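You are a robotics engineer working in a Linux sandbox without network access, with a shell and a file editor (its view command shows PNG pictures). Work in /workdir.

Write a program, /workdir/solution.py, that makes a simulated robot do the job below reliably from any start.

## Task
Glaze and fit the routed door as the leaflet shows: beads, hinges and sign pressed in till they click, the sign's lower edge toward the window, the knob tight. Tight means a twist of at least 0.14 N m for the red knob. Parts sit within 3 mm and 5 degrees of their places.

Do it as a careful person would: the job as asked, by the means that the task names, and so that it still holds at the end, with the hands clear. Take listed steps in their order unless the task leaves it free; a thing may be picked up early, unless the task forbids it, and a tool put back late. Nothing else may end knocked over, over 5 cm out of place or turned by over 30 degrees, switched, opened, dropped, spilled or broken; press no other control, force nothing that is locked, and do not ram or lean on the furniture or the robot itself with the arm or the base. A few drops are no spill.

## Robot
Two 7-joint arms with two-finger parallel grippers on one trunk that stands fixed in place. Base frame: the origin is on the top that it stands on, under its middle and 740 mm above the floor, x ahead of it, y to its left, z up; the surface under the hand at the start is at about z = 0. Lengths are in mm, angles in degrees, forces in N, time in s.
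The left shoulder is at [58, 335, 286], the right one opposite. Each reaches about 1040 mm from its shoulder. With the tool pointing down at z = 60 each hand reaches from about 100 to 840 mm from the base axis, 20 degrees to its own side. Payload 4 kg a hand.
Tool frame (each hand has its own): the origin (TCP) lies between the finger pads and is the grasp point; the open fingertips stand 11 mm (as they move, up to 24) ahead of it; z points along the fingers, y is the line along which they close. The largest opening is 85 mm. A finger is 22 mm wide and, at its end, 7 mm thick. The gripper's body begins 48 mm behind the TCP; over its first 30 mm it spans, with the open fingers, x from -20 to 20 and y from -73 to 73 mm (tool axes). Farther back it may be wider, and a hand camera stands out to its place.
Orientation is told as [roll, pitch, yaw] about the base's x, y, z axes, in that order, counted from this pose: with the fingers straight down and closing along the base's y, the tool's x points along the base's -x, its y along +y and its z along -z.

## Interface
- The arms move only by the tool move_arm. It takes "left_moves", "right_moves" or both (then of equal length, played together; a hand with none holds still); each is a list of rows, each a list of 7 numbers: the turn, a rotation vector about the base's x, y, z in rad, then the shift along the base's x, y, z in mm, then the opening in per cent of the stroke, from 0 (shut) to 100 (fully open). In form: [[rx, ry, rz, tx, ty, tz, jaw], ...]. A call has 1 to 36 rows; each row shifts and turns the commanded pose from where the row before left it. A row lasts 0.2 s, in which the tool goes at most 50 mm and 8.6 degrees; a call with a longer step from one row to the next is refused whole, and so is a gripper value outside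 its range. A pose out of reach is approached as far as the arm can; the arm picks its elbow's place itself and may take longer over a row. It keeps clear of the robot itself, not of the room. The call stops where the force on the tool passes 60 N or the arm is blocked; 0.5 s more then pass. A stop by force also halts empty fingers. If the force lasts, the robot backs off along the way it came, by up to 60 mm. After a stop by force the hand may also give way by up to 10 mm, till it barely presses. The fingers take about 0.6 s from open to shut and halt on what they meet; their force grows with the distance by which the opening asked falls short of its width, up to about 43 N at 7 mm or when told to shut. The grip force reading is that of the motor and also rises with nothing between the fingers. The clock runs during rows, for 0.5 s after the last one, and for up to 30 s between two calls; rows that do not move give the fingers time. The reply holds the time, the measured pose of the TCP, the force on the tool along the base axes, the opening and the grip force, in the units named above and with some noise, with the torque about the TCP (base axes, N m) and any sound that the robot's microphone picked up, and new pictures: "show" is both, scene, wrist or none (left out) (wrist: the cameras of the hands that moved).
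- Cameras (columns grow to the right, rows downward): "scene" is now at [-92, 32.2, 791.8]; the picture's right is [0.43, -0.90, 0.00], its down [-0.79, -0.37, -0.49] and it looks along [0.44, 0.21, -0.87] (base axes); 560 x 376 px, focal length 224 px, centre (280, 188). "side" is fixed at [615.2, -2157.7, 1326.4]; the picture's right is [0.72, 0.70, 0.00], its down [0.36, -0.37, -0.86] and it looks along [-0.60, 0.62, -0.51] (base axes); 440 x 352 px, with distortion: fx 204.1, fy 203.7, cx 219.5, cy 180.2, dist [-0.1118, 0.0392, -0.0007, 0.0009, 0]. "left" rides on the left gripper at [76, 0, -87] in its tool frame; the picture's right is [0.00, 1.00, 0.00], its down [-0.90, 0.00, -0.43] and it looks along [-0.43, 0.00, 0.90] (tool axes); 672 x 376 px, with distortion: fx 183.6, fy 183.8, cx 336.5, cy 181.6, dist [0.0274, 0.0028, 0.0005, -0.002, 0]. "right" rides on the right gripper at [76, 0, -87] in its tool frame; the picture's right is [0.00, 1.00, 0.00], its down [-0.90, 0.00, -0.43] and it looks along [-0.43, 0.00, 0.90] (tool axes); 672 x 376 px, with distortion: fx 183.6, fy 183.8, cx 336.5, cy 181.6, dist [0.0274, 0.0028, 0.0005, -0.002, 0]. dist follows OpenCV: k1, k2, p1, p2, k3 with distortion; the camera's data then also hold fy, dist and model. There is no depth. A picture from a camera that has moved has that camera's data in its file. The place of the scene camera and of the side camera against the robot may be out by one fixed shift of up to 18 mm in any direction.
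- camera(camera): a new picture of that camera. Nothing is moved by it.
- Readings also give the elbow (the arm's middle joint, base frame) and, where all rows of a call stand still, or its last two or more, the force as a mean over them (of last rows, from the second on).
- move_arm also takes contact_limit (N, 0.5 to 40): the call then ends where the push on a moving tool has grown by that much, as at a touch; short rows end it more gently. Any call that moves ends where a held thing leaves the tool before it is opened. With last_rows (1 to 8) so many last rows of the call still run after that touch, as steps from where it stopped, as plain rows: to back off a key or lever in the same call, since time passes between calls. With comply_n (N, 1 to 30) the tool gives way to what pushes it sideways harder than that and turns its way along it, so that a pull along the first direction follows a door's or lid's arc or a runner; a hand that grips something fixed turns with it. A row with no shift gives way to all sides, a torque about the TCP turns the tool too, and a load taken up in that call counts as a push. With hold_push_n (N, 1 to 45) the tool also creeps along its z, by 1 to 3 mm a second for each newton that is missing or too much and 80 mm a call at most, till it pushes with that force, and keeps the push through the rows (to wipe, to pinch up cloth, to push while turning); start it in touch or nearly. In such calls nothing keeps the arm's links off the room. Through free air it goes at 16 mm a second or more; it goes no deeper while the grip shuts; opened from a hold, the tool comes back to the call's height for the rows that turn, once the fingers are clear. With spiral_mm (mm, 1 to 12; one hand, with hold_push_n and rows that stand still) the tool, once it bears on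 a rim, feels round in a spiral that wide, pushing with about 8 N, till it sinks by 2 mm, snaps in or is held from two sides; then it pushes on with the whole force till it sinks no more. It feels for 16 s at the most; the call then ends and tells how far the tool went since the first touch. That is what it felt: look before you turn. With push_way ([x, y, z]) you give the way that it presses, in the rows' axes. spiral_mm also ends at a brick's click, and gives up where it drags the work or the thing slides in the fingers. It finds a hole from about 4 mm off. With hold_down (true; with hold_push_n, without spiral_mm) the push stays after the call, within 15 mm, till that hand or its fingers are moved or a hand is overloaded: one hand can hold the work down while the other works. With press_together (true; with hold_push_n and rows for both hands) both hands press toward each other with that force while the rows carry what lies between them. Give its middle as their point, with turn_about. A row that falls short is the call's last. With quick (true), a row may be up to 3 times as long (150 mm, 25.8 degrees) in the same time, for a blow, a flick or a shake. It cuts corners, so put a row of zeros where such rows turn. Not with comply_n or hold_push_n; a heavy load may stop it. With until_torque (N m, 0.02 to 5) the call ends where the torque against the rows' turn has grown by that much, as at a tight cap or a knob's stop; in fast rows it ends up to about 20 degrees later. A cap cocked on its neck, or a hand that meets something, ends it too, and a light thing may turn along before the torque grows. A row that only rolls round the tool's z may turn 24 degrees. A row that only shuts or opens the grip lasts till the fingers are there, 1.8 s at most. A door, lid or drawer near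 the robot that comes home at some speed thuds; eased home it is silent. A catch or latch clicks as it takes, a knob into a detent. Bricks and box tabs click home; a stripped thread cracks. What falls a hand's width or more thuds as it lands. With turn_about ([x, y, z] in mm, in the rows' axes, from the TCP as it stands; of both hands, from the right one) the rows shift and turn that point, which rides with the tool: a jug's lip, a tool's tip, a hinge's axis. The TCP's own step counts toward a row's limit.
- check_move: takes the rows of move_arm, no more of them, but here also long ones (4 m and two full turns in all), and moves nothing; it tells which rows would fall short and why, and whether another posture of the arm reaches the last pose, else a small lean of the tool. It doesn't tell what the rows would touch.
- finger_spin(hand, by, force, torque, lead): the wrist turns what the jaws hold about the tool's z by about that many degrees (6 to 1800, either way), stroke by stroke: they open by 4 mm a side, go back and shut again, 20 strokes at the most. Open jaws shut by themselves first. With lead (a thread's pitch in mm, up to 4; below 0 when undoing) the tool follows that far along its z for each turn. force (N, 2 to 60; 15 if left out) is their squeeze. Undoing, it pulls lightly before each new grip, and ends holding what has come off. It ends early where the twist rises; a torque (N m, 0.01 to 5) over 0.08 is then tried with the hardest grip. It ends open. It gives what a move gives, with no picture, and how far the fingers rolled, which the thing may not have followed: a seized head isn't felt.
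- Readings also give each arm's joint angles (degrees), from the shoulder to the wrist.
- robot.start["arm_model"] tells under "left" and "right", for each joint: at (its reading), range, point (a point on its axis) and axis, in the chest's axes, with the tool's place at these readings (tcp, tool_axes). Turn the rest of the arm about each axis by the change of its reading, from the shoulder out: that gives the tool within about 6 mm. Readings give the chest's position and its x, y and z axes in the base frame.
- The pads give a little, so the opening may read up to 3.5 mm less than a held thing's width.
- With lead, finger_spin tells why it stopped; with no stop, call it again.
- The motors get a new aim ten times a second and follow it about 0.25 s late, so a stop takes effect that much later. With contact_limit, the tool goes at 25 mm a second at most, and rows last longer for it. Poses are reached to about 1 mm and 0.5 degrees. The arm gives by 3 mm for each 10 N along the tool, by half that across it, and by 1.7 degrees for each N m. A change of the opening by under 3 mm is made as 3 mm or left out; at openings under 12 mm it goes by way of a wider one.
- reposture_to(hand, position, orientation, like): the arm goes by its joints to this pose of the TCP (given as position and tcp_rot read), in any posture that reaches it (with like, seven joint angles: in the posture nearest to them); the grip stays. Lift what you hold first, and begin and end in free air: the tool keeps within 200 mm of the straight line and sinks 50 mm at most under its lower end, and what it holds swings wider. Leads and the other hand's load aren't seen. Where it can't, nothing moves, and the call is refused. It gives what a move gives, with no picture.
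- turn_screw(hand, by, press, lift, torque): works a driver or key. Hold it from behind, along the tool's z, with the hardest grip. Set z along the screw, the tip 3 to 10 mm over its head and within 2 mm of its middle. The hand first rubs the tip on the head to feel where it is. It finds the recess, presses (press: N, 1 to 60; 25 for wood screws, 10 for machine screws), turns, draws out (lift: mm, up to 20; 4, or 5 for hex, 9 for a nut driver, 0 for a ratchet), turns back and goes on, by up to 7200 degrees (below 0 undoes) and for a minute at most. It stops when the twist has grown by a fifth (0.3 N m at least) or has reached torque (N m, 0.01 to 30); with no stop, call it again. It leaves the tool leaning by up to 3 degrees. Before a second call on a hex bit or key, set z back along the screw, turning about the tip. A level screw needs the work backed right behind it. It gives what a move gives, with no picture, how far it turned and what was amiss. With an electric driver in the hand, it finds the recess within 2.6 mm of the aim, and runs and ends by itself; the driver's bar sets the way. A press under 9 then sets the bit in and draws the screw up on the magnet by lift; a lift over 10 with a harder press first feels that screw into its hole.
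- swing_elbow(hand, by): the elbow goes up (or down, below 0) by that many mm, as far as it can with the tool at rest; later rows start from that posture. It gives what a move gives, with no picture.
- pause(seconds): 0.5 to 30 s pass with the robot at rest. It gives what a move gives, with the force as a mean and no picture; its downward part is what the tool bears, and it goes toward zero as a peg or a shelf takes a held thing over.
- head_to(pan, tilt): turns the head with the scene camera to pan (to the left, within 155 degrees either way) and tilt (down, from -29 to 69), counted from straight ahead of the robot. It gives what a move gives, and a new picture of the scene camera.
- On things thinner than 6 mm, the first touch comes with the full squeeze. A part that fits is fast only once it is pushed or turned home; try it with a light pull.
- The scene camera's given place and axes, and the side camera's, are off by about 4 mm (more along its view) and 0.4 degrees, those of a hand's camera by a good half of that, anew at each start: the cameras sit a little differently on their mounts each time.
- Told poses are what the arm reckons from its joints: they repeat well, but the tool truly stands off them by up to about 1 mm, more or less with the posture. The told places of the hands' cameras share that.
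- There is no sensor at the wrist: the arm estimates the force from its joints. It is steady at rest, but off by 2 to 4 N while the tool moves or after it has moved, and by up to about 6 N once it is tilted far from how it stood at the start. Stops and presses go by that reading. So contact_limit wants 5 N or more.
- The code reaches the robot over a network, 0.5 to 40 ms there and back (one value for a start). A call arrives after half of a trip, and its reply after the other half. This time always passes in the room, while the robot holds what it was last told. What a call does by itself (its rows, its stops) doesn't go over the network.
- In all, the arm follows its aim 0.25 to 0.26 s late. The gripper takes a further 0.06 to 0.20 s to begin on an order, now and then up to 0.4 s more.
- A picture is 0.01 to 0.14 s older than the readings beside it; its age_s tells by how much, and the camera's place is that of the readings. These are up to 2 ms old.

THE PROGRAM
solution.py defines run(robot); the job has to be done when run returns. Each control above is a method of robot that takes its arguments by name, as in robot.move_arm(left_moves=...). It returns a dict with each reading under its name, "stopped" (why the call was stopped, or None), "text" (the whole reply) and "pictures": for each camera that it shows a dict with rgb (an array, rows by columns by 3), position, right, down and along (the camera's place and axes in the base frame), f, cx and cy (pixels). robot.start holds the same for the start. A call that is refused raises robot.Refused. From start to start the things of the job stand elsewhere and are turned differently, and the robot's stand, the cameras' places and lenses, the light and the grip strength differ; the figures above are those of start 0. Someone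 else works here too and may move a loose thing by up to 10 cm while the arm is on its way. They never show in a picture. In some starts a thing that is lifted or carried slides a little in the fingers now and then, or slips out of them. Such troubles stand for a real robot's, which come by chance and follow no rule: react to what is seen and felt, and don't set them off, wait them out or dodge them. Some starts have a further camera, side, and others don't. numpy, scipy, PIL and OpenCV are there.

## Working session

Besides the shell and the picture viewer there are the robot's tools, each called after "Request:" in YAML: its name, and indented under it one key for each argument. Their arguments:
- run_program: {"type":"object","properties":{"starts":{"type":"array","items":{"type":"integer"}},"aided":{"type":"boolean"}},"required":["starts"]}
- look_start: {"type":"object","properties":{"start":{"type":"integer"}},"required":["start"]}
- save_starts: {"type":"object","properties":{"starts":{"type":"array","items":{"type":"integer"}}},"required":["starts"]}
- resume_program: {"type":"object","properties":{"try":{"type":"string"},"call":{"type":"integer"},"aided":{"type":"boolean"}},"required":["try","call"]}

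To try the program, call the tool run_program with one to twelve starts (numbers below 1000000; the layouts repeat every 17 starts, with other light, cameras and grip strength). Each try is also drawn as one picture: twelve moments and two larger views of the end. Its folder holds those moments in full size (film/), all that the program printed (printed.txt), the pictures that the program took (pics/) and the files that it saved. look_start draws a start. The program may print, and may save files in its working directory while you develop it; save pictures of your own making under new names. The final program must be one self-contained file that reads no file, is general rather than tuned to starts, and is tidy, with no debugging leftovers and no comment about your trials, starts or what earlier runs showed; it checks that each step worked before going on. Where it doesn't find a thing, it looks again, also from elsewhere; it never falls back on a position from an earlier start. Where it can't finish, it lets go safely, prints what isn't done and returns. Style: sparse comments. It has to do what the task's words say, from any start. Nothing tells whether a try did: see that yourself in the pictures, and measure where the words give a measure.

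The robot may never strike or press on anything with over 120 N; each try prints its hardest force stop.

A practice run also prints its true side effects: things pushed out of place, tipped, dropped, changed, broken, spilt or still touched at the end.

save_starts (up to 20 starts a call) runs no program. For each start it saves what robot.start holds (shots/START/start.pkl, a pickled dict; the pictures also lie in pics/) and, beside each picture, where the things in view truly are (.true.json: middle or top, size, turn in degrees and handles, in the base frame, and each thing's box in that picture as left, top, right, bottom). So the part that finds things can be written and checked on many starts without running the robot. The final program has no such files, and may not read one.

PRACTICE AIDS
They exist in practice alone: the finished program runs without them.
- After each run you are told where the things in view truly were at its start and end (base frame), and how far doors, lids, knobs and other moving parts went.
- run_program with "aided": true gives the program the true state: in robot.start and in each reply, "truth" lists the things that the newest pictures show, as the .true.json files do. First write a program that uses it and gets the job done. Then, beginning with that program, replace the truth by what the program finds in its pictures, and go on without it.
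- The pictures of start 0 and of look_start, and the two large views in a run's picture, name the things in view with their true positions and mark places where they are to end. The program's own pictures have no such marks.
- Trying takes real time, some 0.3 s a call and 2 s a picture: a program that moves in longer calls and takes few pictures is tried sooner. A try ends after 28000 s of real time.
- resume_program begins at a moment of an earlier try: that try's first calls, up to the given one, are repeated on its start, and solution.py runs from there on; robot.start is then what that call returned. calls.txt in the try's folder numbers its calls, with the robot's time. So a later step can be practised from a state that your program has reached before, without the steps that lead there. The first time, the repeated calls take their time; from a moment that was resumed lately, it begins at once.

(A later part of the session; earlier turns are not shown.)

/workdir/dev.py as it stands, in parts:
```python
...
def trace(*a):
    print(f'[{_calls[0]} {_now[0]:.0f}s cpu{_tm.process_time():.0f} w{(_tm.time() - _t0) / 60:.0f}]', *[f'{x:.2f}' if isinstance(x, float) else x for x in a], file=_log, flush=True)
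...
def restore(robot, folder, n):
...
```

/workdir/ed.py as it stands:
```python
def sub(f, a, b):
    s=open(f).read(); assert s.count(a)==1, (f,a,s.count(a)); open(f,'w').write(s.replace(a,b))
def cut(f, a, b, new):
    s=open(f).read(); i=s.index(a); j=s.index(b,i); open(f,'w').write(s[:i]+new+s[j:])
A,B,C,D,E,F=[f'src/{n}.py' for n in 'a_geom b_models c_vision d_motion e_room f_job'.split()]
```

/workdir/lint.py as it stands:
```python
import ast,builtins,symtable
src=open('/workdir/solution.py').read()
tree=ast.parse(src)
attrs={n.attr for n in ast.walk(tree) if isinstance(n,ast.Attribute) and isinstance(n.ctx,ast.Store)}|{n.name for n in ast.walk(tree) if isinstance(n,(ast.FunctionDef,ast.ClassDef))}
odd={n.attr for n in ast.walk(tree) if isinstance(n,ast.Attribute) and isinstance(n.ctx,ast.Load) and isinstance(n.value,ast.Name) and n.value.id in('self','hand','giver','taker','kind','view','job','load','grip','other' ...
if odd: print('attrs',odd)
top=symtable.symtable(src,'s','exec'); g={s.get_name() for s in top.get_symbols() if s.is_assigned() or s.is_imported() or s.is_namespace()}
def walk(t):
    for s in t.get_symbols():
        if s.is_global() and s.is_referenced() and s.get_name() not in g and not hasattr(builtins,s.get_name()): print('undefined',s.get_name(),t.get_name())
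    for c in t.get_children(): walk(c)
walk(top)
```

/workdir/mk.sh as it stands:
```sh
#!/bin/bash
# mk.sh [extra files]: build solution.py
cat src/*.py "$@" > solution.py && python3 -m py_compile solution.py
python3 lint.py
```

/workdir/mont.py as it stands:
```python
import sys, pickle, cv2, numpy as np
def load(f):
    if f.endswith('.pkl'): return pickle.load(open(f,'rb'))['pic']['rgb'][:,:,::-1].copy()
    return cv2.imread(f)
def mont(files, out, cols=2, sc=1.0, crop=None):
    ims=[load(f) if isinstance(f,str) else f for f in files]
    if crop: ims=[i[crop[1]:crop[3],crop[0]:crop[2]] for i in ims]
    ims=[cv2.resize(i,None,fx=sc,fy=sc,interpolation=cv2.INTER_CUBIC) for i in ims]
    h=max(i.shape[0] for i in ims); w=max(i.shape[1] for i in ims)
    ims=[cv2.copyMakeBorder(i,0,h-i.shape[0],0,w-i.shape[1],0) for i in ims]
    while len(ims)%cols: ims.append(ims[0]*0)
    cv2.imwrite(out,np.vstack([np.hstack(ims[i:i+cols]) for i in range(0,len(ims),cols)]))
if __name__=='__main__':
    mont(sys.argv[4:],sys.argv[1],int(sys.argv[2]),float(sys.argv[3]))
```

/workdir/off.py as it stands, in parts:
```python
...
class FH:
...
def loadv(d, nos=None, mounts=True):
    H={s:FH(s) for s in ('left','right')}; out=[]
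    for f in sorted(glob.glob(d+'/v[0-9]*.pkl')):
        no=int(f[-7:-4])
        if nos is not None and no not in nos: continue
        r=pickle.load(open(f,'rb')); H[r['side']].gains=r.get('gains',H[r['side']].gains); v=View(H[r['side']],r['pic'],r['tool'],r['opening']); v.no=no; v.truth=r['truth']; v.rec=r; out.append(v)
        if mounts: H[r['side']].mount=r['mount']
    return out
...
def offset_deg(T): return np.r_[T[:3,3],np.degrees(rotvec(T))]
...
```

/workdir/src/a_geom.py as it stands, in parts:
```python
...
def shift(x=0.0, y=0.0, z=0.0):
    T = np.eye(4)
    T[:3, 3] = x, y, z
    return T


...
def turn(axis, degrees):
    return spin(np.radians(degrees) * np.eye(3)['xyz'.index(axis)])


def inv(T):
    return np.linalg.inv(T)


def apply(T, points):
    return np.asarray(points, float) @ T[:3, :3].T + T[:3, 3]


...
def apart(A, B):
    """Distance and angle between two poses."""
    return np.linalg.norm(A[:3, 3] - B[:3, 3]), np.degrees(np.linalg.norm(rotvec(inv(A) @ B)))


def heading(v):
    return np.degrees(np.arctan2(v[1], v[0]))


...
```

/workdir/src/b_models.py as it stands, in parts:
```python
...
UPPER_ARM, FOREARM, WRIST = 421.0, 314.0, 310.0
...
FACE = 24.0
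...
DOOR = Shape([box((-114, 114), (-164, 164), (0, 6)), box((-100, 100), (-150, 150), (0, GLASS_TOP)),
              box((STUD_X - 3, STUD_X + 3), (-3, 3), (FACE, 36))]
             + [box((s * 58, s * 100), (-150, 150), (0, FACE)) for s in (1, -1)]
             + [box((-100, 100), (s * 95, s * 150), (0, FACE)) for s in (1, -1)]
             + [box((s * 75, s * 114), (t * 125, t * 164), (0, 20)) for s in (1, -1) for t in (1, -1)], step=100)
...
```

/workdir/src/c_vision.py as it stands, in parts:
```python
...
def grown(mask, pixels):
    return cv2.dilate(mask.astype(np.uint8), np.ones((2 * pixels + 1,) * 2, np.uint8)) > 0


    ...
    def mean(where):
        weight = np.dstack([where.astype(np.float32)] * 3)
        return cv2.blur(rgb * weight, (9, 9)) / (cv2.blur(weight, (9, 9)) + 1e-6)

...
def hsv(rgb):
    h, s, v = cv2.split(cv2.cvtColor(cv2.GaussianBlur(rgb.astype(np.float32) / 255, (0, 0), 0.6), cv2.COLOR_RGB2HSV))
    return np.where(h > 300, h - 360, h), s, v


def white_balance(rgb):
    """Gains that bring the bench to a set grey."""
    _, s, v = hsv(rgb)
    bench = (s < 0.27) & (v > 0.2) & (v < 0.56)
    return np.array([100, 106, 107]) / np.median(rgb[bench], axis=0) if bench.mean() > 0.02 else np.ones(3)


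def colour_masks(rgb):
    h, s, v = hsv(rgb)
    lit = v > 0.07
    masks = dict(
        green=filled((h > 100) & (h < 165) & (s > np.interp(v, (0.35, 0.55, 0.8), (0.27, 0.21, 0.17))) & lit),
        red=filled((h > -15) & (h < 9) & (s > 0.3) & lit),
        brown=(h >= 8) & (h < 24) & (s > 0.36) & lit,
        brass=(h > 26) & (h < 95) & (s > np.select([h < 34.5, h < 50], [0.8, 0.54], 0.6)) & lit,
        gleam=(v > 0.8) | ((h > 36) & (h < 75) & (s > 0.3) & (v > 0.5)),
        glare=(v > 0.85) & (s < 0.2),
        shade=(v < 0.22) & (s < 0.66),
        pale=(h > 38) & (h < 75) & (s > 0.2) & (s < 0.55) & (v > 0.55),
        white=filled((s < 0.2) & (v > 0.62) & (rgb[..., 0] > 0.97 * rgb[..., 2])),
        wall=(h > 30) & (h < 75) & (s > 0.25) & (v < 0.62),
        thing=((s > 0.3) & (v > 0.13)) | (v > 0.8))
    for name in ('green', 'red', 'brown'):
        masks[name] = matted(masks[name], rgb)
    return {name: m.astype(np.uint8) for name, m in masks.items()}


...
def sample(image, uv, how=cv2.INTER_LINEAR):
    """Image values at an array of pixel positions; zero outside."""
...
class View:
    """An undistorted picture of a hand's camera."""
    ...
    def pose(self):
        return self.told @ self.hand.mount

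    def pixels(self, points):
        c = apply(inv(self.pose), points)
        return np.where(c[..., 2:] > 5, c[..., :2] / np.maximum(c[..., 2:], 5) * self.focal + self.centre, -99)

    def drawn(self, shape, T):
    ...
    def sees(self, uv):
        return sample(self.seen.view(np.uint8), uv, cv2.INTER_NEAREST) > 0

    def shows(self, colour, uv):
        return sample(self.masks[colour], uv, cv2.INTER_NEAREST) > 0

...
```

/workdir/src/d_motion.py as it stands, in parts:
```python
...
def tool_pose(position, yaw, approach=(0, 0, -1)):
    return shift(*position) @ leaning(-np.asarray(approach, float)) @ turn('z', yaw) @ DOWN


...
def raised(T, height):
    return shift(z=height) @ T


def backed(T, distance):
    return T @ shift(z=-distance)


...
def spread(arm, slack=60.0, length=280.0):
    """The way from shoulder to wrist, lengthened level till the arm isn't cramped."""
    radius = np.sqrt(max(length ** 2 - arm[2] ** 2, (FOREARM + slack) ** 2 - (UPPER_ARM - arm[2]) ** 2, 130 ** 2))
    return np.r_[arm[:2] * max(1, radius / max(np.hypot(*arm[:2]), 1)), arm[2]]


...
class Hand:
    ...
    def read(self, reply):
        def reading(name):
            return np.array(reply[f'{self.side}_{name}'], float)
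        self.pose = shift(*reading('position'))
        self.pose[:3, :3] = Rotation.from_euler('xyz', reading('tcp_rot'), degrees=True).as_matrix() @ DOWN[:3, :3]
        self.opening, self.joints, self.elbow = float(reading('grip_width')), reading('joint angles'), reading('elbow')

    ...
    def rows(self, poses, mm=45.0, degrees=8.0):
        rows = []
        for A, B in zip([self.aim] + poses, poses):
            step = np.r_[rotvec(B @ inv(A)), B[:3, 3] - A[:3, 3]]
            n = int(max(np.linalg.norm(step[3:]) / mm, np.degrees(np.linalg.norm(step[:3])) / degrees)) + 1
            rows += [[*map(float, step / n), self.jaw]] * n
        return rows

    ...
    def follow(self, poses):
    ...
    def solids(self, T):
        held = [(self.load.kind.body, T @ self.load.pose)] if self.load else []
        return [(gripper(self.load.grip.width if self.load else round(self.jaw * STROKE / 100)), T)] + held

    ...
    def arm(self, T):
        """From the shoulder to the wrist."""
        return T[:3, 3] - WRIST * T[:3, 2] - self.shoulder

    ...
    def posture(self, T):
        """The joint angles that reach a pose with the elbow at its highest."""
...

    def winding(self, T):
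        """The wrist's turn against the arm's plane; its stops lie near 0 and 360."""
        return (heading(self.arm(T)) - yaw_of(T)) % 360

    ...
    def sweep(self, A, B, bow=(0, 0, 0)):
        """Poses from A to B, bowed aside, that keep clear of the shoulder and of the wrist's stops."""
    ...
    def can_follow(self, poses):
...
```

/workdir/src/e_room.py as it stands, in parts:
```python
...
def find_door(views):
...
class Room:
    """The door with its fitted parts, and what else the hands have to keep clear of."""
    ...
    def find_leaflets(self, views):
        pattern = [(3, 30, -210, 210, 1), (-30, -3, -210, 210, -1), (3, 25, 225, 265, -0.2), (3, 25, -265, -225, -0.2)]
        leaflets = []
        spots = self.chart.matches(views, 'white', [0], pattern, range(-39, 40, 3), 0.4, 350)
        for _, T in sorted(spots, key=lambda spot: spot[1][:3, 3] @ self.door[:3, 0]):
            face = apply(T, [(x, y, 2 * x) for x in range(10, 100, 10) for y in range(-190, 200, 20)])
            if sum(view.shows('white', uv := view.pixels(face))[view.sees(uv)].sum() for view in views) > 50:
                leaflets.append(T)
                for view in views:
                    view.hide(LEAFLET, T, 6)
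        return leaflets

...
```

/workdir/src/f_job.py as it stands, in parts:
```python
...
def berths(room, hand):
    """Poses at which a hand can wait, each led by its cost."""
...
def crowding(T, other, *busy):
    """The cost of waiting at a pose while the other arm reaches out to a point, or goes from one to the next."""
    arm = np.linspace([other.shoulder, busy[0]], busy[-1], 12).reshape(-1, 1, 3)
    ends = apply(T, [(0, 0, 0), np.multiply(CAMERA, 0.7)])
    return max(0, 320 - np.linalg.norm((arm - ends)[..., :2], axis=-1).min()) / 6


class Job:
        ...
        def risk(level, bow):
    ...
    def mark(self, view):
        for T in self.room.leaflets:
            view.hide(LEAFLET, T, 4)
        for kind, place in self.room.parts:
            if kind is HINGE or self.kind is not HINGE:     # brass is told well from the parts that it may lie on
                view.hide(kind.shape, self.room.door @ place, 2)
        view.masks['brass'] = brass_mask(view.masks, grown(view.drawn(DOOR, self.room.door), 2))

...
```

View /workdir/v/b.png

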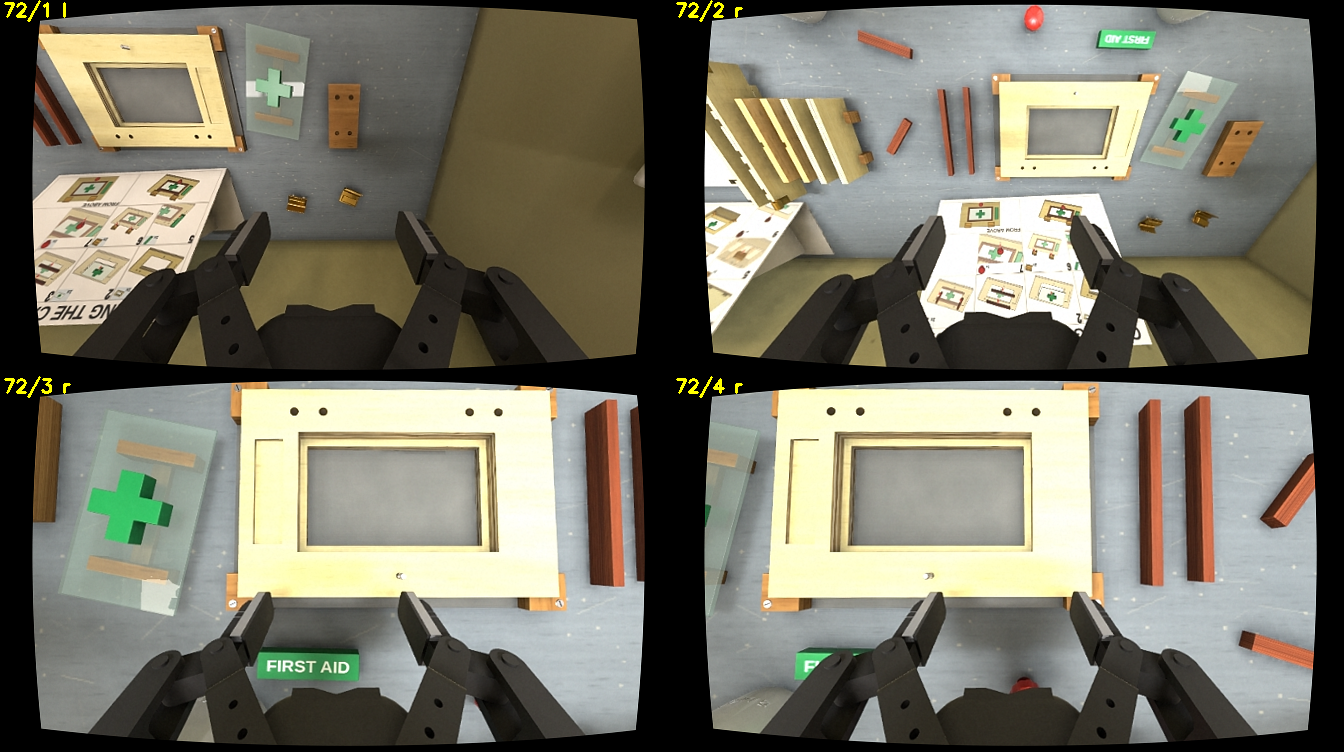

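View /workdir/runs/037_start75/film.png

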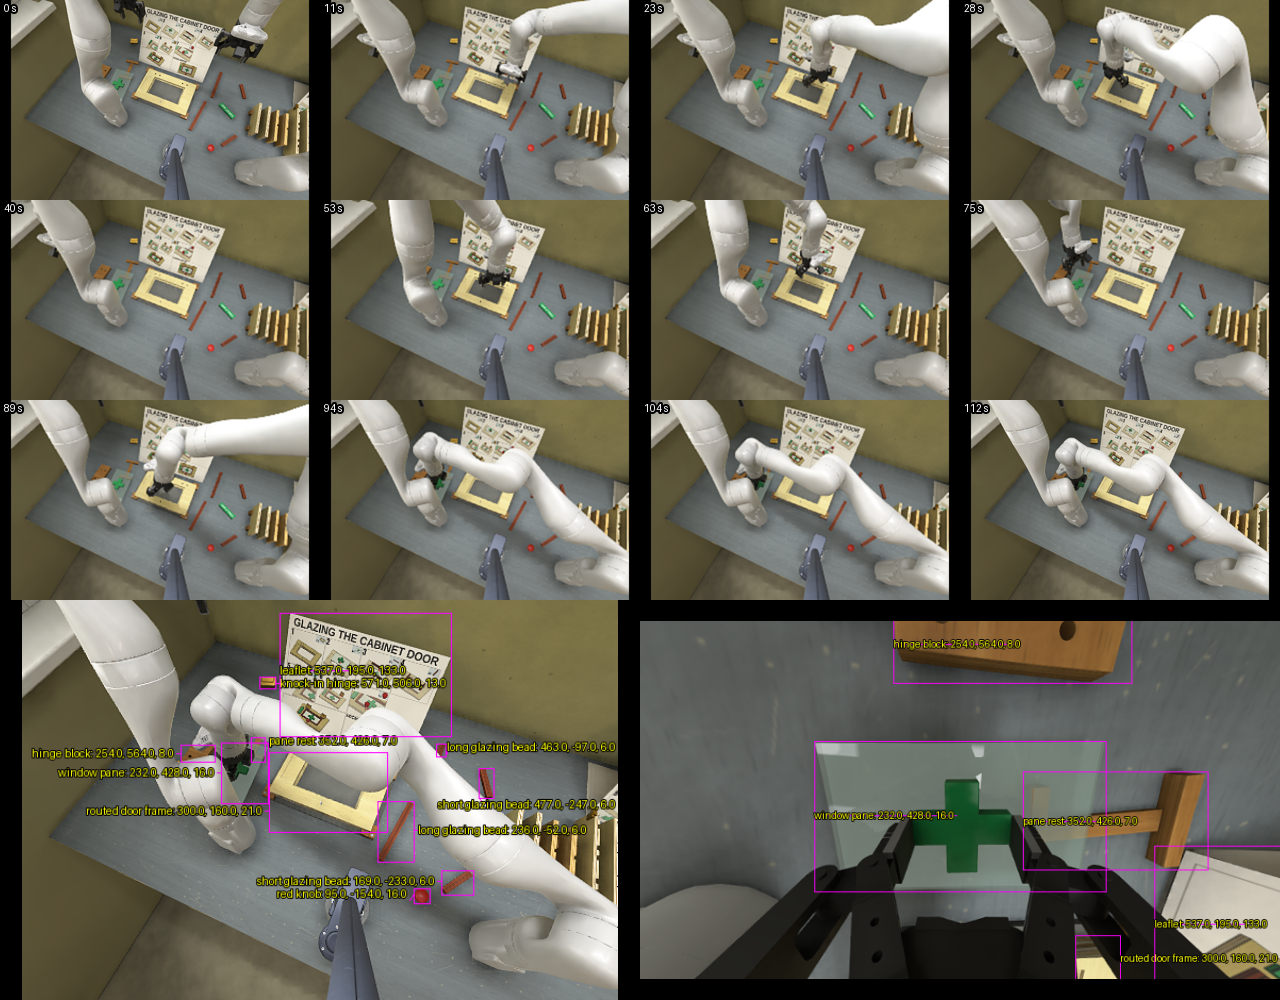

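```bash
cd /workdir && cat > b1.py <<'EOF'
def run(robot):
    job, todo = restore(robot, '037_start75', 0)
    left, right = job.hands
    for h in job.hands:
        h.read(robot.start); h.aim = h.pose
        trace(h.side, h.pose[:3, 3], 'approach', h.pose[:3, 2], 'wrist', h.arm(h.pose) + h.shoulder, 'elbow', h.elbow, h.joints, h.posture(h.pose))
    right.jaw = 0.0
    def probe():
        for name, T in (('up30', raised(right.aim, 30)), ('up5', raised(right.aim, 5)), ('up120', raised(right.aim, 120)), ('back', backed(right.aim, 45)), ('x', shift(20, 0, 30) @ right.aim), ('-y', shift(0, -20, 30) @ right.aim)):
            trace('  ', name, robot.check_move(right_moves=right.rows([T], 4000, 360))['text'][:160])
    probe()
    seen = set()
    for cost, T in berths(job.room, left):
        key = tuple((T[:3, 3] / 20).round())
        if key not in seen: seen.add(key); trace('berth', T[:3, 3].round(), round(cost, 1), round(crowding(T, right, right.pose[:3, 3]), 1), left.posture(T).round())
    for way in (75, 90, 105):
        place = left.shoulder + spread(turn('z', way)[:3, 0] + (0, 0, 300 + WRIST - left.shoulder[2]))
        T = tool_pose((*place[:2], 300), way - left.winding(left.pose))
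        trace('way', way, T[:3, 3], job.room.risk(left.solids(T)))
        if job.room.risk(left.solids(T)) < np.inf and left.can_follow(left.sweep(left.pose, T)):
            left.follow(left.sweep(left.pose, T)); trace('left', left.pose[:3, 3], left.elbow, left.joints); probe()
EOF
./mk.sh dev.py b1.py
```

```text
(no output)
```

Request:
resume_program:
  try: "037_start75"
  call: 72

```text
start 75: the program ran to its end; ended at 99 s after 6 calls; force stops 0; side effects: glaze pane is still touched; picture: runs/038_start75/film.png
truly, at the start (base frame, mm): window pane middle [231.0, 429.0, 17.0], turned 4.0 degrees; long glazing bead middle [236.0, -52.0, 6.0], turned -9.0 degrees; long glazing bead middle [463.0, -97.0, 6.0], turned 177.0 degrees; short glazing bead middle [477.0, -247.0, 6.0], turned 114.0 degrees; short glazing bead middle [169.0, -233.0, 6.0], turned -126.0 degrees; first aid sign middle [322.0, -188.0, 6.0], turned -32.0 degrees; knock-in hinge middle [571.0, 506.0, 13.0], turned 111.0 degrees; red knob middle [95.0, -154.0, 16.0], turned 129.0 degrees; pane rest middle [352.0, 426.0, 7.0], turned 7.0 degrees; leaflet middle [537.0, 195.0, 133.0], turned -90.0 degrees; hinge block middle [254.0, 564.0, 8.0], turned -90.0 degrees; end board middle [310.0, -316.0, 46.0], turned -90.0 degrees; routed door frame middle [300.0, 160.0, 21.0], turned -90.0 degrees; end board middle [310.0, -360.0, 46.0], turned -90.0 degrees
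truly, at the end (base frame, mm): window pane middle [232.0, 429.0, 17.0], turned 4.0 degrees; long glazing bead middle [236.0, -52.0, 6.0], turned -9.0 degrees; long glazing bead middle [463.0, -97.0, 6.0], turned 177.0 degrees; short glazing bead middle [477.0, -247.0, 6.0], turned 114.0 degrees; short glazing bead middle [169.0, -233.0, 6.0], turned -126.0 degrees; knock-in hinge middle [571.0, 506.0, 13.0], turned 111.0 degrees; red knob middle [95.0, -154.0, 16.0], turned 129.0 degrees; pane rest middle [352.0, 426.0, 7.0], turned 7.0 degrees; hinge block middle [254.0, 564.0, 8.0], turned -90.0 degrees; routed door frame middle [300.0, 160.0, 21.0], turned -90.0 degrees; leaflet middle [537.0, 195.0, 133.0], turned -90.0 degrees
```

```bash
cd /workdir && cut -c1-260 runs/038_start75/trace.txt
```

```text
[0 0s cpu1 w1] left [475.7 569.7 329.8] approach [ 0.  0. -1.] wrist [474.49 569.63 639.8 ] elbow [190.  440.  671.1] [-38.4  24.  -13.2  72.5   5.3  83.9  86. ] [-30.04  23.31   0.    72.67  -0.1   83.82  90.25]
[0 0s cpu1 w1] right [230.4 425.1  33.8] approach [ 0.09  0.21 -0.97] wrist [201.33 360.9  335.68] elbow [163.8  58.  409.8] [ 75.7  73.  -11.3  31.6  15.1  63.4  11.1] [78.43 72.34  0.   32.03  3.24 62.84 14.76]
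[0 0s cpu1 w1]    up30 every row is in reach
[0 0s cpu1 w1]    up5 every row is in reach
[0 0s cpu1 w1]    up120 right hand would fall short: row 1 (row 1: the arm would meet the other arm; short by 44.0 mm and 0.0 degrees; no clear posture reaches the last pose from here;
[0 0s cpu1 w1]    back every row is in reach
[0 0s cpu1 w1]    x every row is in reach
[0 0s cpu1 w1]    -y every row is in reach
[0 0s cpu1 w1] berth [141.  29. 190.] 15.00 50.70 [  75.   10.    0.  120.    0.   50. -120.]
[0 0s cpu1 w1] berth [153. -19. 300.] 13.90 47.30 [  75.    8.    0.   99.    0.   73. -120.]
[0 0s cpu1 w1] berth [ 184. -134.  330.] 21.60 40.30 [  75.   23.    0.   72.    0.   84. -120.]
[0 0s cpu1 w1] berth [216.  60. 190.] 13.10 42.30 [  60.   10.    0.  120.    0.   50. -120.]
[0 0s cpu1 w1] berth [241.  17. 300.] 12.00 36.10 [  60.    8.    0.   99.    0.   73. -120.]
[0 0s cpu1 w1] berth [300. -86. 330.] 19.70 23.20 [  60.   23.    0.   72.    0.   84. -120.]
[0 0s cpu1 w1] berth [280. 110. 190.] 11.20 33.50 [  45.   10.    0.  120.    0.   50. -120.]
[0 0s cpu1 w1] berth [315.  74. 300.] 10.10 26.20 [  45.    8.    0.   99.    0.   73. -120.]
[0 0s cpu1 w1] berth [399. -10. 330.] 17.80 9.50 [  45.   23.    0.   72.    0.   84. -120.]
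[0 0s cpu1 w1] berth [330. 174. 190.] 9.40 29.40 [  30.   10.    0.  120.    0.   50. -120.]
[0 0s cpu1 w1] berth [373. 149. 300.] 8.30 21.70 [  30.    8.    0.   99.    0.   73. -120.]
[0 0s cpu1 w1] berth [476.  90. 330.] 16.00 3.10 [  30.   23.    0.   72.    0.   84. -120.]
[0 0s cpu1 w1] berth [361. 249. 190.] 7.50 29.40 [  15.   10.    0.  120.    0.   50. -120.]
[0 0s cpu1 w1] berth [409. 236. 300.] 6.40 21.20 [  15.    8.    0.   99.    0.   73. -120.]
[0 0s cpu1 w1] berth [524. 206. 330.] 14.80 1.50 [  15.   23.    0.   72.    0.   84. -120.]
[0 0s cpu1 w1] berth [371. 330. 190.] 5.60 32.60 [  -0.   10.    0.  120.    0.   50. -120.]
[0 0s cpu1 w1] berth [421. 330. 300.] 4.50 24.80 [  -0.    8.    0.   99.    0.   73. -120.]
[0 0s cpu1 w1] berth [540. 330. 330.] 18.50 5.50 [  -0.   23.    0.   72.    0.   84. -120.]
[0 0s cpu1 w1] berth [361. 411. 190.] 3.70 37.40 [ -15.   10.    0.  120.    0.   50. -120.]
[0 0s cpu1 w1] berth [409. 423. 300.] 2.60 29.10 [ -15.    8.    0.   99.    0.   73. -120.]
[0 0s cpu1 w1] berth [524. 454. 330.] 10.30 9.30 [ -15.   23.    0.   72.    0.   84. -120.]
[0 0s cpu1 w1] berth [330. 486. 190.] 1.90 36.30 [ -30.   10.    0.  120.    0.   50. -120.]
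[0 0s cpu1 w1] berth [373. 511. 300.] 0.80 28.70 [ -30.    8.    0.   99.    0.   73. -120.]
[0 0s cpu1 w1] berth [476. 570. 330.] 8.40 9.50 [ -30.   23.    0.   72.    0.   84. -120.]
[0 0s cpu1 w1] berth [280. 550. 190.] -0.00 30.90 [ -45.   10.    0.  120.    0.   50. -120.]
[0 0s cpu1 w1] berth [315. 585. 300.] -1.10 23.80 [ -45.    8.    0.   99.    0.   73. -120.]
[0 0s cpu1 w1] berth [216. 600. 190.] -1.90 24.10 [ -60.   10.    0.  120.    0.   50. -120.]
[0 0s cpu1 w1] berth [241. 643. 300.] -2.10 24.10 [-60.   8.   0.  99.   0.  73. 120.]
[0 0s cpu1 w1] berth [141. 631. 190.] 3.60 15.90 [ -75.   10.    0.  120.    0.   50. -120.]
[0 0s cpu1 w1] way 75 [153.39 678.82 300.  ] inf
[0 0s cpu1 w1] way 90 [ 59.9  691.13 300.  ] inf
[0 0s cpu1 w1] way 105 [-33.59 678.82 300.  ] inf
```

```bash
cd /workdir && ls shots | tr '\n' ' '; echo; cat off.py; cat > t40.py <<'EOF'
exec(open('off.py').read())
import glob, re
rows = []
for f in sorted(glob.glob('runs/03[1347]_start*/v00[12].pkl')):
    r = pickle.load(open(f, 'rb')); rgb = r['pic']['rgb']
    g = white_balance(rgb[:188])
    rows.append((g.mean(), f[5:], r['side'], g, (rgb[:188].min(2) > 250).mean(), (rgb[:188].max(2) > 250).mean()))
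for r in sorted(rows, key=lambda r: r[0]): 
    if r[0] < 0.92 or r[0] > 1.25: print(r[1], r[2], r[3].round(2), round(r[4], 3), round(r[5], 3))
print(len(rows), np.percentile([r[0] for r in rows], [0, 10, 50, 90, 100]))
EOF
python3 t40.py
```

```text
0 1 10 11 12 13 14 15 16 17 18 19 2 20 21 22 23 24 25 26 27 28 29 3 30 31 32 33 34 35 36 4 5 6 7 8 9 
import glob, pickle, sys, types, time
exec(''.join(open(f).read() for f in sorted(glob.glob('src/*.py'))))
np.set_printoptions(precision=2, suppress=True, linewidth=170)
class FH:
    def __init__(s, side): s.side=side; s.mount=np.eye(4); s.gains=None
def loadv(d, nos=None, mounts=True):
    H={s:FH(s) for s in ('left','right')}; out=[]
    for f in sorted(glob.glob(d+'/v[0-9]*.pkl')):
        no=int(f[-7:-4])
        if nos is not None and no not in nos: continue
        r=pickle.load(open(f,'rb')); H[r['side']].gains=r.get('gains',H[r['side']].gains); v=View(H[r['side']],r['pic'],r['tool'],r['opening']); v.no=no; v.truth=r['truth']; v.rec=r; out.append(v)
        if mounts: H[r['side']].mount=r['mount']
    return out
def mosaic(views, frame, xs, ys, cell, z=0):
    ch=Chart(frame,xs,ys,cell); P=apply(frame,ch.grid+(0,0,z)); best=np.zeros(P.shape[:2]); im=np.zeros(P.shape,np.uint8)
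    for v in views:
        uv=v.pixels(P); w=v.sees(uv)/np.linalg.norm(P-v.pose[:3,3],axis=-1); m=w>best
        im[m]=sample(v.rgb,uv)[m]; best=np.maximum(best,w)
    return im[::-1,::-1,::-1].copy()
def overlay(v, items, sc=2, crop=None):
    im=v.rgb[...,::-1].copy(); im[~v.seen]=(im[~v.seen]*.6+(40,0,0)).astype(np.uint8)
    im=cv2.resize(im,None,fx=sc,fy=sc,interpolation=cv2.INTER_CUBIC); allp=[]
    for shape,T in items:
        pts=shape.outline(apply(inv(T),v.pose[:3,3]))[0] if isinstance(shape,Shape) else shape
        for p in (v.pixels(apply(T,pts))+.5)*sc-.5:
            cv2.circle(im,tuple(np.clip(p,-99,9999).round().astype(int)),1,(255,0,255),-1); allp.append(p)
    if crop:
        allp=np.array(allp); allp=allp[(allp>0).all(1)&(allp<im.shape[1::-1]).all(1)]
        c=np.clip(((allp.min(0)+allp.max(0))/2).astype(int)-crop*sc//2,0,np.array(im.shape[1::-1])-crop*sc); im=im[c[1]:c[1]+crop*sc,c[0]:c[0]+crop*sc]
    cv2.putText(im,str(getattr(v,'no','')),(3,14),0,.5,(255,255,255)); return im
from mont import mont
ML=shift(4.18,-1.11,3.49)@spin(np.radians((.18,-.16,-.22))); MR=shift(-.31,.07,-2.39)@spin(np.radians((-.25,.05,0)))
def oldv(files,hand,opening=0):
    out=[]
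    for f in files:
        d=pickle.load(open(f,'rb')); T=shift(*d['p']); T[:3,:3]=d['R']; v=View(hand,d['pic'],T,opening); v.no=f[-6:-4]; out.append(v)
    return out
def wire(v,S,T,sc=5,crop=100):
    eye=apply(inv(T),v.pose[:3,3]); ray=unit(eye-S.points)
    vis=(((ray*S.normals1).sum(1)>0)|((ray*S.normals2).sum(1)>0))&(S.hit(eye,S.points)>.997)
    return overlay(v,[(S.points[vis],T)],sc,crop)
def startviews(s):
    st=pickle.load(open(f'shots/{s}/start.pkl','rb')); st.setdefault('text',''); rb=types.SimpleNamespace(start=st); out=[]
    for side in ('left','right'):
        h=Hand(rb,side); v=View(h,st['pictures'][side],h.pose,h.opening); v.no=f'{s}{side[0]}'; out.append(v)
    return out
def things(s):
    import json; out={}
    for f in glob.glob(f'shots/{s}/pics/*.true.json'):
        for t in json.load(open(f))['things']: out[(t['name'],tuple(t['centre']))]=t
    return list(out.values())

KINDS={k.name:k for k,_ in STEPS}
def offset_deg(T): return np.r_[T[:3,3],np.degrees(rotvec(T))]
def marked(v):
    if v.rec.get('door') is not None:
        off=~grown(v.drawn(DOOR,v.rec['door']),2); v.masks['brass']=filled(v.masks['brass']|(v.masks['gleam']&off))
    return v
031_start28/v002.pkl right [0.8  0.82 0.85] 0.0 0.082
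034_start48/v002.pkl right [0.81 0.85 0.88] 0.0 0.088
037_start72/v002.pkl right [0.82 0.85 0.88] 0.009 0.111
037_start70/v002.pkl right [0.83 0.85 0.88] 0.0 0.074
034_start31/v001.pkl left [0.85 0.86 0.91] 0.0 0.083
031_start31/v001.pkl left [0.85 0.87 0.91] 0.0 0.057
034_start30/v002.pkl right [0.88 0.88 0.88] 0.0 0.003
031_start49/v001.pkl left [0.84 0.89 0.95] 0.0 0.041
034_start56/v002.pkl right [0.86 0.89 0.94] 0.0 0.007
034_start61/v001.pkl left [0.88 0.89 0.93] 0.0 0.043
037_start74/v002.pkl right [0.9  0.9  0.91] 0.0 0.0
034_start66/v001.pkl left [0.86 0.89 0.96] 0.0 0.0
031_start17/v002.pkl right [0.92 0.91 0.91] 0.0 0.0
031_start40/v002.pkl right [0.92 0.91 0.91] 0.0 0.0
037_start71/v001.pkl left [0.92 0.91 0.91] 0.0 0.046
031_start29/v002.pkl right [1.43 1.47 1.55] 0.0 0.0
72 [0.82 0.89 0.96 1.08 1.48]
```

```bash
cd /workdir && cat > t41.py <<'EOF'
exec(open('off.py').read())
import glob
# colour of the door's face and of the leaflet in the first views
rows = []
for d in sorted(glob.glob('runs/03[1347]_start*')):
    if not glob.glob(d + '/v002.pkl'): continue
    vs = loadv(d, (1, 2), False)
    f = sorted(glob.glob(d + '/v0*.pkl'))[-1]; door = pickle.load(open(f, 'rb'))['door']
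    if door is None: continue
    for v in vs:
        pts = apply(door, [(x, y, FACE) for x in (-85, -70, 68) for y in range(-140, 141, 10)] + [(x, -125, FACE) for x in range(-60, 60, 10)])
        uv = v.pixels(pts); k = v.sees(uv)
        if k.sum() < 20: continue
        h, s, val = hsv(v.rgb * v.hand.gains)
        q = lambda im: np.percentile(sample(im.astype(np.float32), uv[k]), (20, 50, 80))
        rows.append((q(s)[1], d[5:], v.hand.side, q(h).round(), q(s), q(val), np.median(sample(v.rgb, uv[k]), axis=0), v.shows('pale', uv[k]).mean().round(2), v.shows('white', uv[k]).mean().round(2)))
rows.sort(key=lambda r: r[0])
for r in rows[:9] + rows[-3:]: print(*r[1:])
print('low pale')
for r in rows[9:]:
    if r[-2] < 0.8: print(*r[1:])
EOF
python3 t41.py
```

```text
037_start72 right [68. 70. 72.] [0.12 0.15 0.19] [0.84 0.84 0.84] [255. 255. 207.] 0.18 0.82
034_start66 left [59. 60. 62.] [0.18 0.21 0.22] [0.78 0.79 0.8 ] [231. 224. 164.] 0.62 0.39
037_start70 left [56. 58. 60.] [0.22 0.24 0.26] [0.9  0.91 0.91] [253. 249. 190.] 0.94 0.06
034_start30 left [52. 53. 54.] [0.23 0.24 0.26] [0.92 0.93 0.94] [247. 253. 195.] 0.97 0.03
031_start49 left [56. 57. 59.] [0.23 0.25 0.27] [0.82 0.83 0.83] [251. 232. 166.] 0.95 0.06
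031_start29 left [52. 56. 58.] [0.24 0.26 0.28] [0.9  0.91 0.91] [255. 249. 178.] 0.96 0.04
037_start73 left [52. 53. 54.] [0.25 0.26 0.28] [0.83 0.85 0.86] [227. 216. 161.] 0.99 0.01
037_start70 right [54. 64. 65.] [0.21 0.26 0.31] [0.82 0.83 0.84] [254. 253. 180.] 0.85 0.16
031_start28 left [53. 59. 62.] [0.25 0.26 0.29] [0.88 0.88 0.89] [254. 240. 170.] 0.99 0.01
034_start61 right [47. 47. 48.] [0.33 0.35 0.36] [0.82 0.85 0.86] [207. 188. 126.] 1.0 0.0
031_start25 right [47. 47. 48.] [0.33 0.35 0.36] [0.78 0.8  0.83] [205. 191. 131.] 1.0 0.0
034_start31 right [49. 49. 51.] [0.33 0.35 0.36] [0.75 0.78 0.82] [196. 177. 117.] 1.0 0.0
low pale
```

```bash
cd /workdir && cat > t42.py <<'EOF'
exec(open('off.py').read())
import glob
# room finding on the first two views, also brightened / darkened: t42.py gain [gain..]
SH = [np.array([58., 335, 286]), np.array([58., -335, 286])]
def go(d, gain):
    H = {s: FH(s) for s in ('left', 'right')}; vs = []
    for n in (1, 2):
        r = pickle.load(open(f'{d}/v00{n}.pkl', 'rb')); pic = dict(r['pic']); pic['rgb'] = (pic['rgb'] * gain).clip(0, 255).astype(np.uint8)
        vs.append(View(H[r['side']], pic, r['tool'], r['opening']))
    door = find_door(vs)
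    if door is None: return None
    room = Room(door, vs, SH)
    return door, [offset_deg(inv(door) @ T)[[0, 1, 5]] for T in room.leaflets], [round(d - n @ door[:3, 3]) for n, d in room.walls]
dirs = sorted(glob.glob('runs/03[147]_start*'))
bad = 0
for d in dirs:
    s = pickle.load(open(d + '/state0.pkl', 'rb')) if glob.glob(d + '/state0.pkl') else None
    ref = s and (s['door'], [offset_deg(inv(s['door']) @ T)[[0, 1, 5]] for T in s['leaflets']], [round(x - n @ s['door'][:3, 3]) for n, x in s['walls']])
    for gain in map(float, sys.argv[1:]):
        r = go(d, gain)
        ok = r and ref and apart(r[0], ref[0])[0] < 8 and len(r[1]) >= 1 and np.abs(r[1][0] - ref[1][0]).max() < 12 and len(r[1]) == len(ref[1]) and len(r[2]) == len(ref[2]) and np.abs(np.subtract(r[2], ref[2])).max() < 20
        if not ok: bad += 1; print(d[5:], gain, r and (r[0][:2, 3].round(), [l.round() for l in r[1]], r[2]), 'REF', ref and (ref[0][:2, 3].round(), [l.round() for l in ref[1]], ref[2]), flush=True)
print('bad', bad, 'of', len(dirs))
EOF
cat > t43.py <<'EOF'
exec(open('off.py').read())
import glob
rows = []
for d in sorted(glob.glob('runs/03[147]_start*')):
    if not glob.glob(d + '/state0.pkl'): continue
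    s0 = pickle.load(open(d + '/state0.pkl', 'rb'))
    for v in loadv(d, (1, 2), False):
      for i, L in enumerate(s0['leaflets']):
        pts = apply(L, [(x, y, 2 * x) for x in range(4, 30, 3) for y in range(-200, 200, 5)])
        uv = v.pixels(pts); k = v.sees(uv)
        if k.sum() < 100: continue
        h, s, val = hsv(v.rgb * v.hand.gains)
        q = lambda im: np.percentile(sample(im.astype(np.float32), uv[k]), (20, 40, 60))
        rows.append((q(s)[1], d[5:], v.hand.side, i, q(h).round(), q(s), q(val), v.shows('white', uv[k]).mean().round(2)))
rows.sort(key=lambda r: -r[0])
for r in rows[:8] + rows[len(rows) // 2::20]: print(*r[1:])
EOF
python3 t43.py; (time python3 t42.py 1.0 1.2) 2>&1 | cut -c1-260
```

```text
031_start39 right 1 [38. 39. 42.] [0.12 0.13 0.19] [0.51 0.62 0.68] 0.72
034_start31 right 1 [41. 43. 44.] [0.12 0.12 0.2 ] [0.53 0.62 0.68] 0.75
034_start48 right 1 [43. 45. 46.] [0.11 0.12 0.21] [0.53 0.62 0.68] 0.76
034_start56 right 1 [39. 41. 43.] [0.11 0.12 0.18] [0.52 0.6  0.68] 0.69
034_start61 right 1 [37. 38. 41.] [0.11 0.12 0.2 ] [0.52 0.65 0.73] 0.8
034_start57 right 1 [34. 35. 40.] [0.11 0.12 0.19] [0.59 0.7  0.77] 0.79
034_start30 right 1 [42. 42. 44.] [0.11 0.12 0.18] [0.55 0.64 0.72] 0.78
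031_start20 right 1 [43. 44. 46.] [0.11 0.12 0.16] [0.5  0.62 0.68] 0.71
037_start68 right 0 [38. 39. 41.] [0.08 0.08 0.09] [0.51 0.69 0.75] 0.99
037_start77 right 0 [40. 43. 44.] [0.06 0.07 0.08] [0.55 0.7  0.75] 0.88
031_start28 left 0 [43. 45. 47.] [0.04 0.05 0.08] [0.58 0.71 0.79] 1.0
031_start31 1.0 (array([348., 309.]), [array([160., -95.,   3.]), array([ 185., -920.,   -0.])], [392, 627]) REF None
031_start31 1.2 (array([348., 309.]), [array([155., -95.,   3.]), array([ 185., -920.,   -0.])], [392, 627]) REF None
037_start70 1.2 None REF (array([350., 210.]), [array([184., -41.,   0.]), array([  334., -1005.,    39.])], [391, 620])
037_start72 1.0 (array([302., 154.]), [array([-105.,   65.,    0.]), array([ 280., -890.,   30.])], [622]) REF None
037_start72 1.2 None REF None
037_start77 1.0 (array([296., 153.]), [array([160., -55.,   3.])], [402, 632]) REF (array([300., 160.]), [array([157., -61.,   3.])], [399, 625])
037_start77 1.2 None REF (array([300., 160.]), [array([157., -61.,   3.])], [399, 625])
bad 7 of 36

real	0m36.282s
user	0m35.976s
sys	0m1.047s
```

```bash
cd /workdir && cat > e4.py <<'EOF'
from ed import *
sub(C, "        pale=(h > 38) & (h < 75) & (s > 0.2) & (s < 0.55) & (v > 0.55),\n", "        pale=(h > 38) & (h < 130) & (s > np.interp(h, (48, 58), (0.18, 0.05))) & (s < 0.55) & (v > 0.55),\n")
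sub(E, '''        leaflets = []
        spots =''', '''        leaflets = []
        for view in views:      # in bright light, bare wood looks white too
            view.masks['white'][grown(view.drawn(DOOR, self.door), 4) | (view.masks['pale'] > 0)] = 0
        spots =''')
sub(D, '''    def winding(self, T):
''', '''    def links(self, T):
        """Points along the arm, from the shoulder to the tool."""
        arm = self.arm(T)
        elbow = UPPER_ARM * (turn('z', heading(arm)) @ turn('y', self.posture(T)[1]))[:3, 2]
        joints = self.shoulder + np.array([(0, 0, 0), elbow, arm, T[:3, 3] - self.shoulder])
        return np.linspace(joints[:-1], joints[1:], 12).reshape(-1, 3)

    def winding(self, T):
''')
EOF
python3 e4.py; (time python3 t42.py 1.0 1.2 1.4 0.75) 2>&1 | cut -c1-260
```

```text
031_start17 1.0 (array([349., 208.]), [array([170., -35.,   3.])], [392, 627]) REF (array([350., 210.]), [array([168., -37.,   3.]), array([ 184., -862.,   -3.])], [390, 625])
031_start17 1.4 (array([349., 208.]), [array([165., -30.,   3.])], [392, 627]) REF (array([350., 210.]), [array([168., -37.,   3.]), array([ 184., -862.,   -3.])], [390, 625])
031_start17 0.75 (array([349., 208.]), [array([170., -35.,   3.])], [392, 627]) REF (array([350., 210.]), [array([168., -37.,   3.]), array([ 184., -862.,   -3.])], [390, 625])
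031_start28 1.4 (array([348., 207.]), [], [392, 622]) REF (array([350., 211.]), [array([183.,   6.,  -0.]), array([ 183., -919.,   -0.])], [385, 619])
031_start31 1.0 (array([348., 309.]), [array([160., -95.,   3.]), array([ 185., -920.,   -0.])], [392, 627]) REF None
031_start31 1.2 (array([348., 309.]), [array([155., -95.,   3.]), array([ 185., -920.,   -0.])], [392, 627]) REF None
031_start31 1.4 (array([348., 310.]), [array([ 185., -915.,    0.])], [392, 627]) REF None
031_start31 0.75 (array([348., 309.]), [array([ 160., -100.,    3.]), array([ 185., -920.,    0.])], [392, 627]) REF None
031_start36 1.4 (array([352., 206.]), [array([180., -25.,  -3.]), array([ 185., -910.,    0.])], [392, 622]) REF (array([351., 210.]), [array([186., -38.,  -0.]), array([ 191., -878.,   -3.])], [393, 619])
031_start40 1.4 (array([351., 207.]), [array([ 185., -910.,   -0.])], [397, 627]) REF (array([350., 210.]), [array([172., -47.,  -3.]), array([ 195., -927.,   -3.])], [394, 626])
034_start30 1.0 (array([349., 310.]), [array([155.,  40.,   6.])], [392, 627]) REF (array([350., 310.]), [array([154.,  41.,   9.]), array([ 193., -914.,   -3.])], [391, 627])
034_start30 0.75 (array([349., 310.]), [array([160.,  35.,   9.])], [392, 627]) REF (array([350., 310.]), [array([154.,  41.,   9.]), array([ 193., -914.,   -3.])], [391, 627])
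034_start31 1.4 (array([348., 310.]), [], [622]) REF (array([350., 310.]), [array([159., -95.,   3.]), array([ 185., -920.,    0.])], [390, 622])
034_start38 1.0 (array([301., 159.]), [array([ 165., -110.,    3.])], [387, 627]) REF (array([300., 160.]), [array([ 165., -112.,    3.]), array([ 182., -912.,   -3.])], [387, 626])
034_start38 0.75 (array([301., 159.]), [array([ 165., -110.,    3.])], [387, 627]) REF (array([300., 160.]), [array([ 165., -112.,    3.]), array([ 182., -912.,   -3.])], [387, 626])
034_start41 1.0 (array([301., 159.]), [array([140.,  30.,  -0.])], [392, 627]) REF (array([300., 160.]), [array([141.,  29.,   0.]), array([ 191., -926.,    0.])], [393, 626])
034_start41 1.4 (array([301., 159.]), [array([ 185., -905.,   -0.])], [397, 627]) REF (array([300., 160.]), [array([141.,  29.,   0.]), array([ 191., -926.,    0.])], [393, 626])
034_start41 0.75 (array([301., 159.]), [array([140.,  30.,  -0.])], [392, 627]) REF (array([300., 160.]), [array([141.,  29.,   0.]), array([ 191., -926.,    0.])], [393, 626])
034_start48 1.2 (array([349., 306.]), [array([160., -95.,   3.])], [392, 622]) REF (array([350., 310.]), [array([ 158., -100.,    3.]), array([ 187., -950.,    3.])], [386, 618])
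034_start48 1.4 (array([349., 306.]), [array([ 155., -105.,    3.])], [387, 622]) REF (array([350., 310.]), [array([ 158., -100.,    3.]), array([ 187., -950.,    3.])], [386, 618])
034_start52 1.4 (array([255., 309.]), [array([150., -30.,  -0.])], [392, 627]) REF (array([251., 310.]), [array([158., -31.,  -0.]), array([ 185., -906.,   -0.])], [395, 627])
034_start56 1.2 (array([348., 309.]), [array([165., -25.,   3.])], [387, 627]) REF (array([350., 310.]), [array([168., -26.,   3.]), array([ 186., -916.,    0.])], [385, 626])
034_start56 1.4 (array([348., 309.]), [], [392, 627]) REF (array([350., 310.]), [array([168., -26.,   3.]), array([ 186., -916.,    0.])], [385, 626])
034_start57 1.0 (array([351., 212.]), [array([165., -50.,  -3.])], [397, 627]) REF (array([350., 210.]), [array([171., -44.,  -3.]), array([ 180., -904.,   -0.])], [393, 629])
034_start57 0.75 (array([351., 212.]), [array([170., -45.,  -3.])], [397, 627]) REF (array([350., 210.]), [array([171., -44.,  -3.]), array([ 180., -904.,   -0.])], [393, 629])
034_start61 1.4 (array([347., 205.]), [], [397, 632]) REF (array([350., 210.]), [array([167.,  35.,   3.]), array([ 187., -915.,    0.])], [389, 622])
037_start68 1.0 (array([350., 208.]), [array([170., -45.,   3.])], [397, 632]) REF (array([350., 210.]), [array([175., -48.,   3.]), array([ 186., -923.,   -0.])], [392, 630])
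037_start70 1.0 (array([349., 208.]), [array([185., -35.,  -3.])], [397, 622]) REF (array([350., 210.]), [array([184., -41.,   0.]), array([  334., -1005.,    39.])], [391, 620])
037_start70 1.2 (array([349., 208.]), [array([185., -40.,  -3.])], [397, 622]) REF (array([350., 210.]), [array([184., -41.,   0.]), array([  334., -1005.,    39.])], [391, 620])
037_start70 1.4 None REF (array([350., 210.]), [array([184., -41.,   0.]), array([  334., -1005.,    39.])], [391, 620])
037_start70 0.75 (array([349., 208.]), [array([190., -35.,   0.])], [397, 622]) REF (array([350., 210.]), [array([184., -41.,   0.]), array([  334., -1005.,    39.])], [391, 620])
037_start72 1.0 (array([302., 154.]), [array([ 170., -125.,    3.])], [392, 622]) REF None
037_start72 1.2 (array([301., 154.]), [], [622]) REF None
037_start72 1.4 None REF None
037_start72 0.75 (array([302., 154.]), [], [622]) REF None
037_start74 1.4 (array([349., 210.]), [array([165., -45.,  -3.])], [392, 627]) REF (array([349., 211.]), [array([170., -46.,  -3.]), array([ 188., -866.,   -3.])], [392, 626])
037_start74 0.75 (array([349., 210.]), [array([170., -45.,  -3.])], [392, 627]) REF (array([349., 211.]), [array([170., -46.,  -3.]), array([ 188., -866.,   -3.])], [392, 626])
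037_start75 1.4 (array([297., 160.]), [array([135.,  35.,  -0.])], [392, 627]) REF (array([300., 160.]), [array([137.,  30.,   0.]), array([ 187., -905.,    0.])], [389, 627])
037_start77 1.0 (array([296., 153.]), [array([160., -55.,   3.])], [402, 632]) REF (array([300., 160.]), [array([157., -61.,   3.])], [399, 625])
037_start77 1.4 None REF (array([300., 160.]), [array([157., -61.,   3.])], [399, 625])
037_start77 0.75 (array([296., 152.]), [array([160., -55.,   3.])], [397, 632]) REF (array([300., 160.]), [array([157., -61.,   3.])], [399, 625])
037_start78 1.2 (array([348., 208.]), [array([165.,  35.,   3.])], [387, 622]) REF (array([349., 210.]), [array([168.,  33.,   3.]), array([ 190., -907.,    0.])], [385, 620])
037_start78 1.4 (array([348., 208.]), [], [392, 622]) REF (array([349., 210.]), [array([168.,  33.,   3.]), array([ 190., -907.,    0.])], [385, 620])
037_start86 1.4 (array([253., 311.]), [array([150., -30.,   0.])], [387, 622]) REF (array([249., 310.]), [array([158., -31.,  -0.]), array([ 179., -906.,   -0.])], [390, 622])
bad 44 of 36

real	1m12.231s
user	1m11.605s
sys	0m1.870s
```

```bash
cd /workdir && cat > e5.py <<'EOF'
from ed import *
sub(E, "view.masks['white'][grown(view.drawn(DOOR, self.door), 4) | (view.masks['pale'] > 0)] = 0", "view.masks['white'][grown(view.drawn(DOOR, self.door), 4)] = 0")
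sub(E, "# in bright light, bare wood looks white too", "# in bright light the door looks white too")
EOF
python3 e5.py; sed -i 's/if not ok: bad/if not ok and (ref or gain == 1 or not r or not r[1]): bad/; s/ and len(r\[1\]) == len(ref\[1\])//; s/max() < 12/max() < 16/' t42.py; (time python3 t42.py 1.0 1.2 1.4 0.75) 2>&1 | cut -c1-260
```

```text
031_start28 1.4 (array([348., 207.]), [], [392, 622]) REF (array([350., 211.]), [array([183.,   6.,  -0.]), array([ 183., -919.,   -0.])], [385, 619])
031_start31 1.0 (array([348., 309.]), [array([160., -95.,   3.]), array([ 185., -920.,   -0.])], [392, 627]) REF None
034_start31 1.4 (array([348., 310.]), [array([ 185., -915.,   -0.])], [622]) REF (array([350., 310.]), [array([159., -95.,   3.]), array([ 185., -920.,    0.])], [390, 622])
034_start41 1.4 (array([301., 159.]), [array([ 185., -905.,   -0.])], [397, 627]) REF (array([300., 160.]), [array([141.,  29.,   0.]), array([ 191., -926.,    0.])], [393, 626])
034_start56 1.4 (array([348., 309.]), [array([ 175., -945.,    3.])], [392, 627]) REF (array([350., 310.]), [array([168., -26.,   3.]), array([ 186., -916.,    0.])], [385, 626])
034_start61 1.4 (array([347., 205.]), [array([ 190., -910.,   -0.])], [392, 632]) REF (array([350., 210.]), [array([167.,  35.,   3.]), array([ 187., -915.,    0.])], [389, 622])
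037_start69 0.75 (array([251., 305.]), [array([ -30., -845.,    3.]), array([155., -30.,   0.])], [392, 627]) REF (array([250., 310.]), [array([156., -36.,  -0.]), array([ 179., -911.,   -0.])], [389, 622])
037_start70 1.4 None REF (array([350., 210.]), [array([184., -41.,   0.]), array([  334., -1005.,    39.])], [391, 620])
037_start72 1.0 (array([302., 154.]), [array([ 165., -120.,    3.]), array([ 280., -890.,   30.])], [387, 622]) REF None
037_start72 1.2 (array([301., 154.]), [], [622]) REF None
037_start72 1.4 None REF None
037_start77 1.0 (array([296., 153.]), [array([160., -55.,   3.])], [402, 632]) REF (array([300., 160.]), [array([157., -61.,   3.])], [399, 625])
037_start77 1.4 None REF (array([300., 160.]), [array([157., -61.,   3.])], [399, 625])
037_start77 0.75 (array([296., 152.]), [array([160., -55.,   3.])], [397, 632]) REF (array([300., 160.]), [array([157., -61.,   3.])], [399, 625])
037_start78 1.4 (array([348., 208.]), [], [392, 622]) REF (array([349., 210.]), [array([168.,  33.,   3.]), array([ 190., -907.,    0.])], [385, 620])
bad 15 of 36

real	1m14.396s
user	1m13.735s
sys	0m1.912s
```

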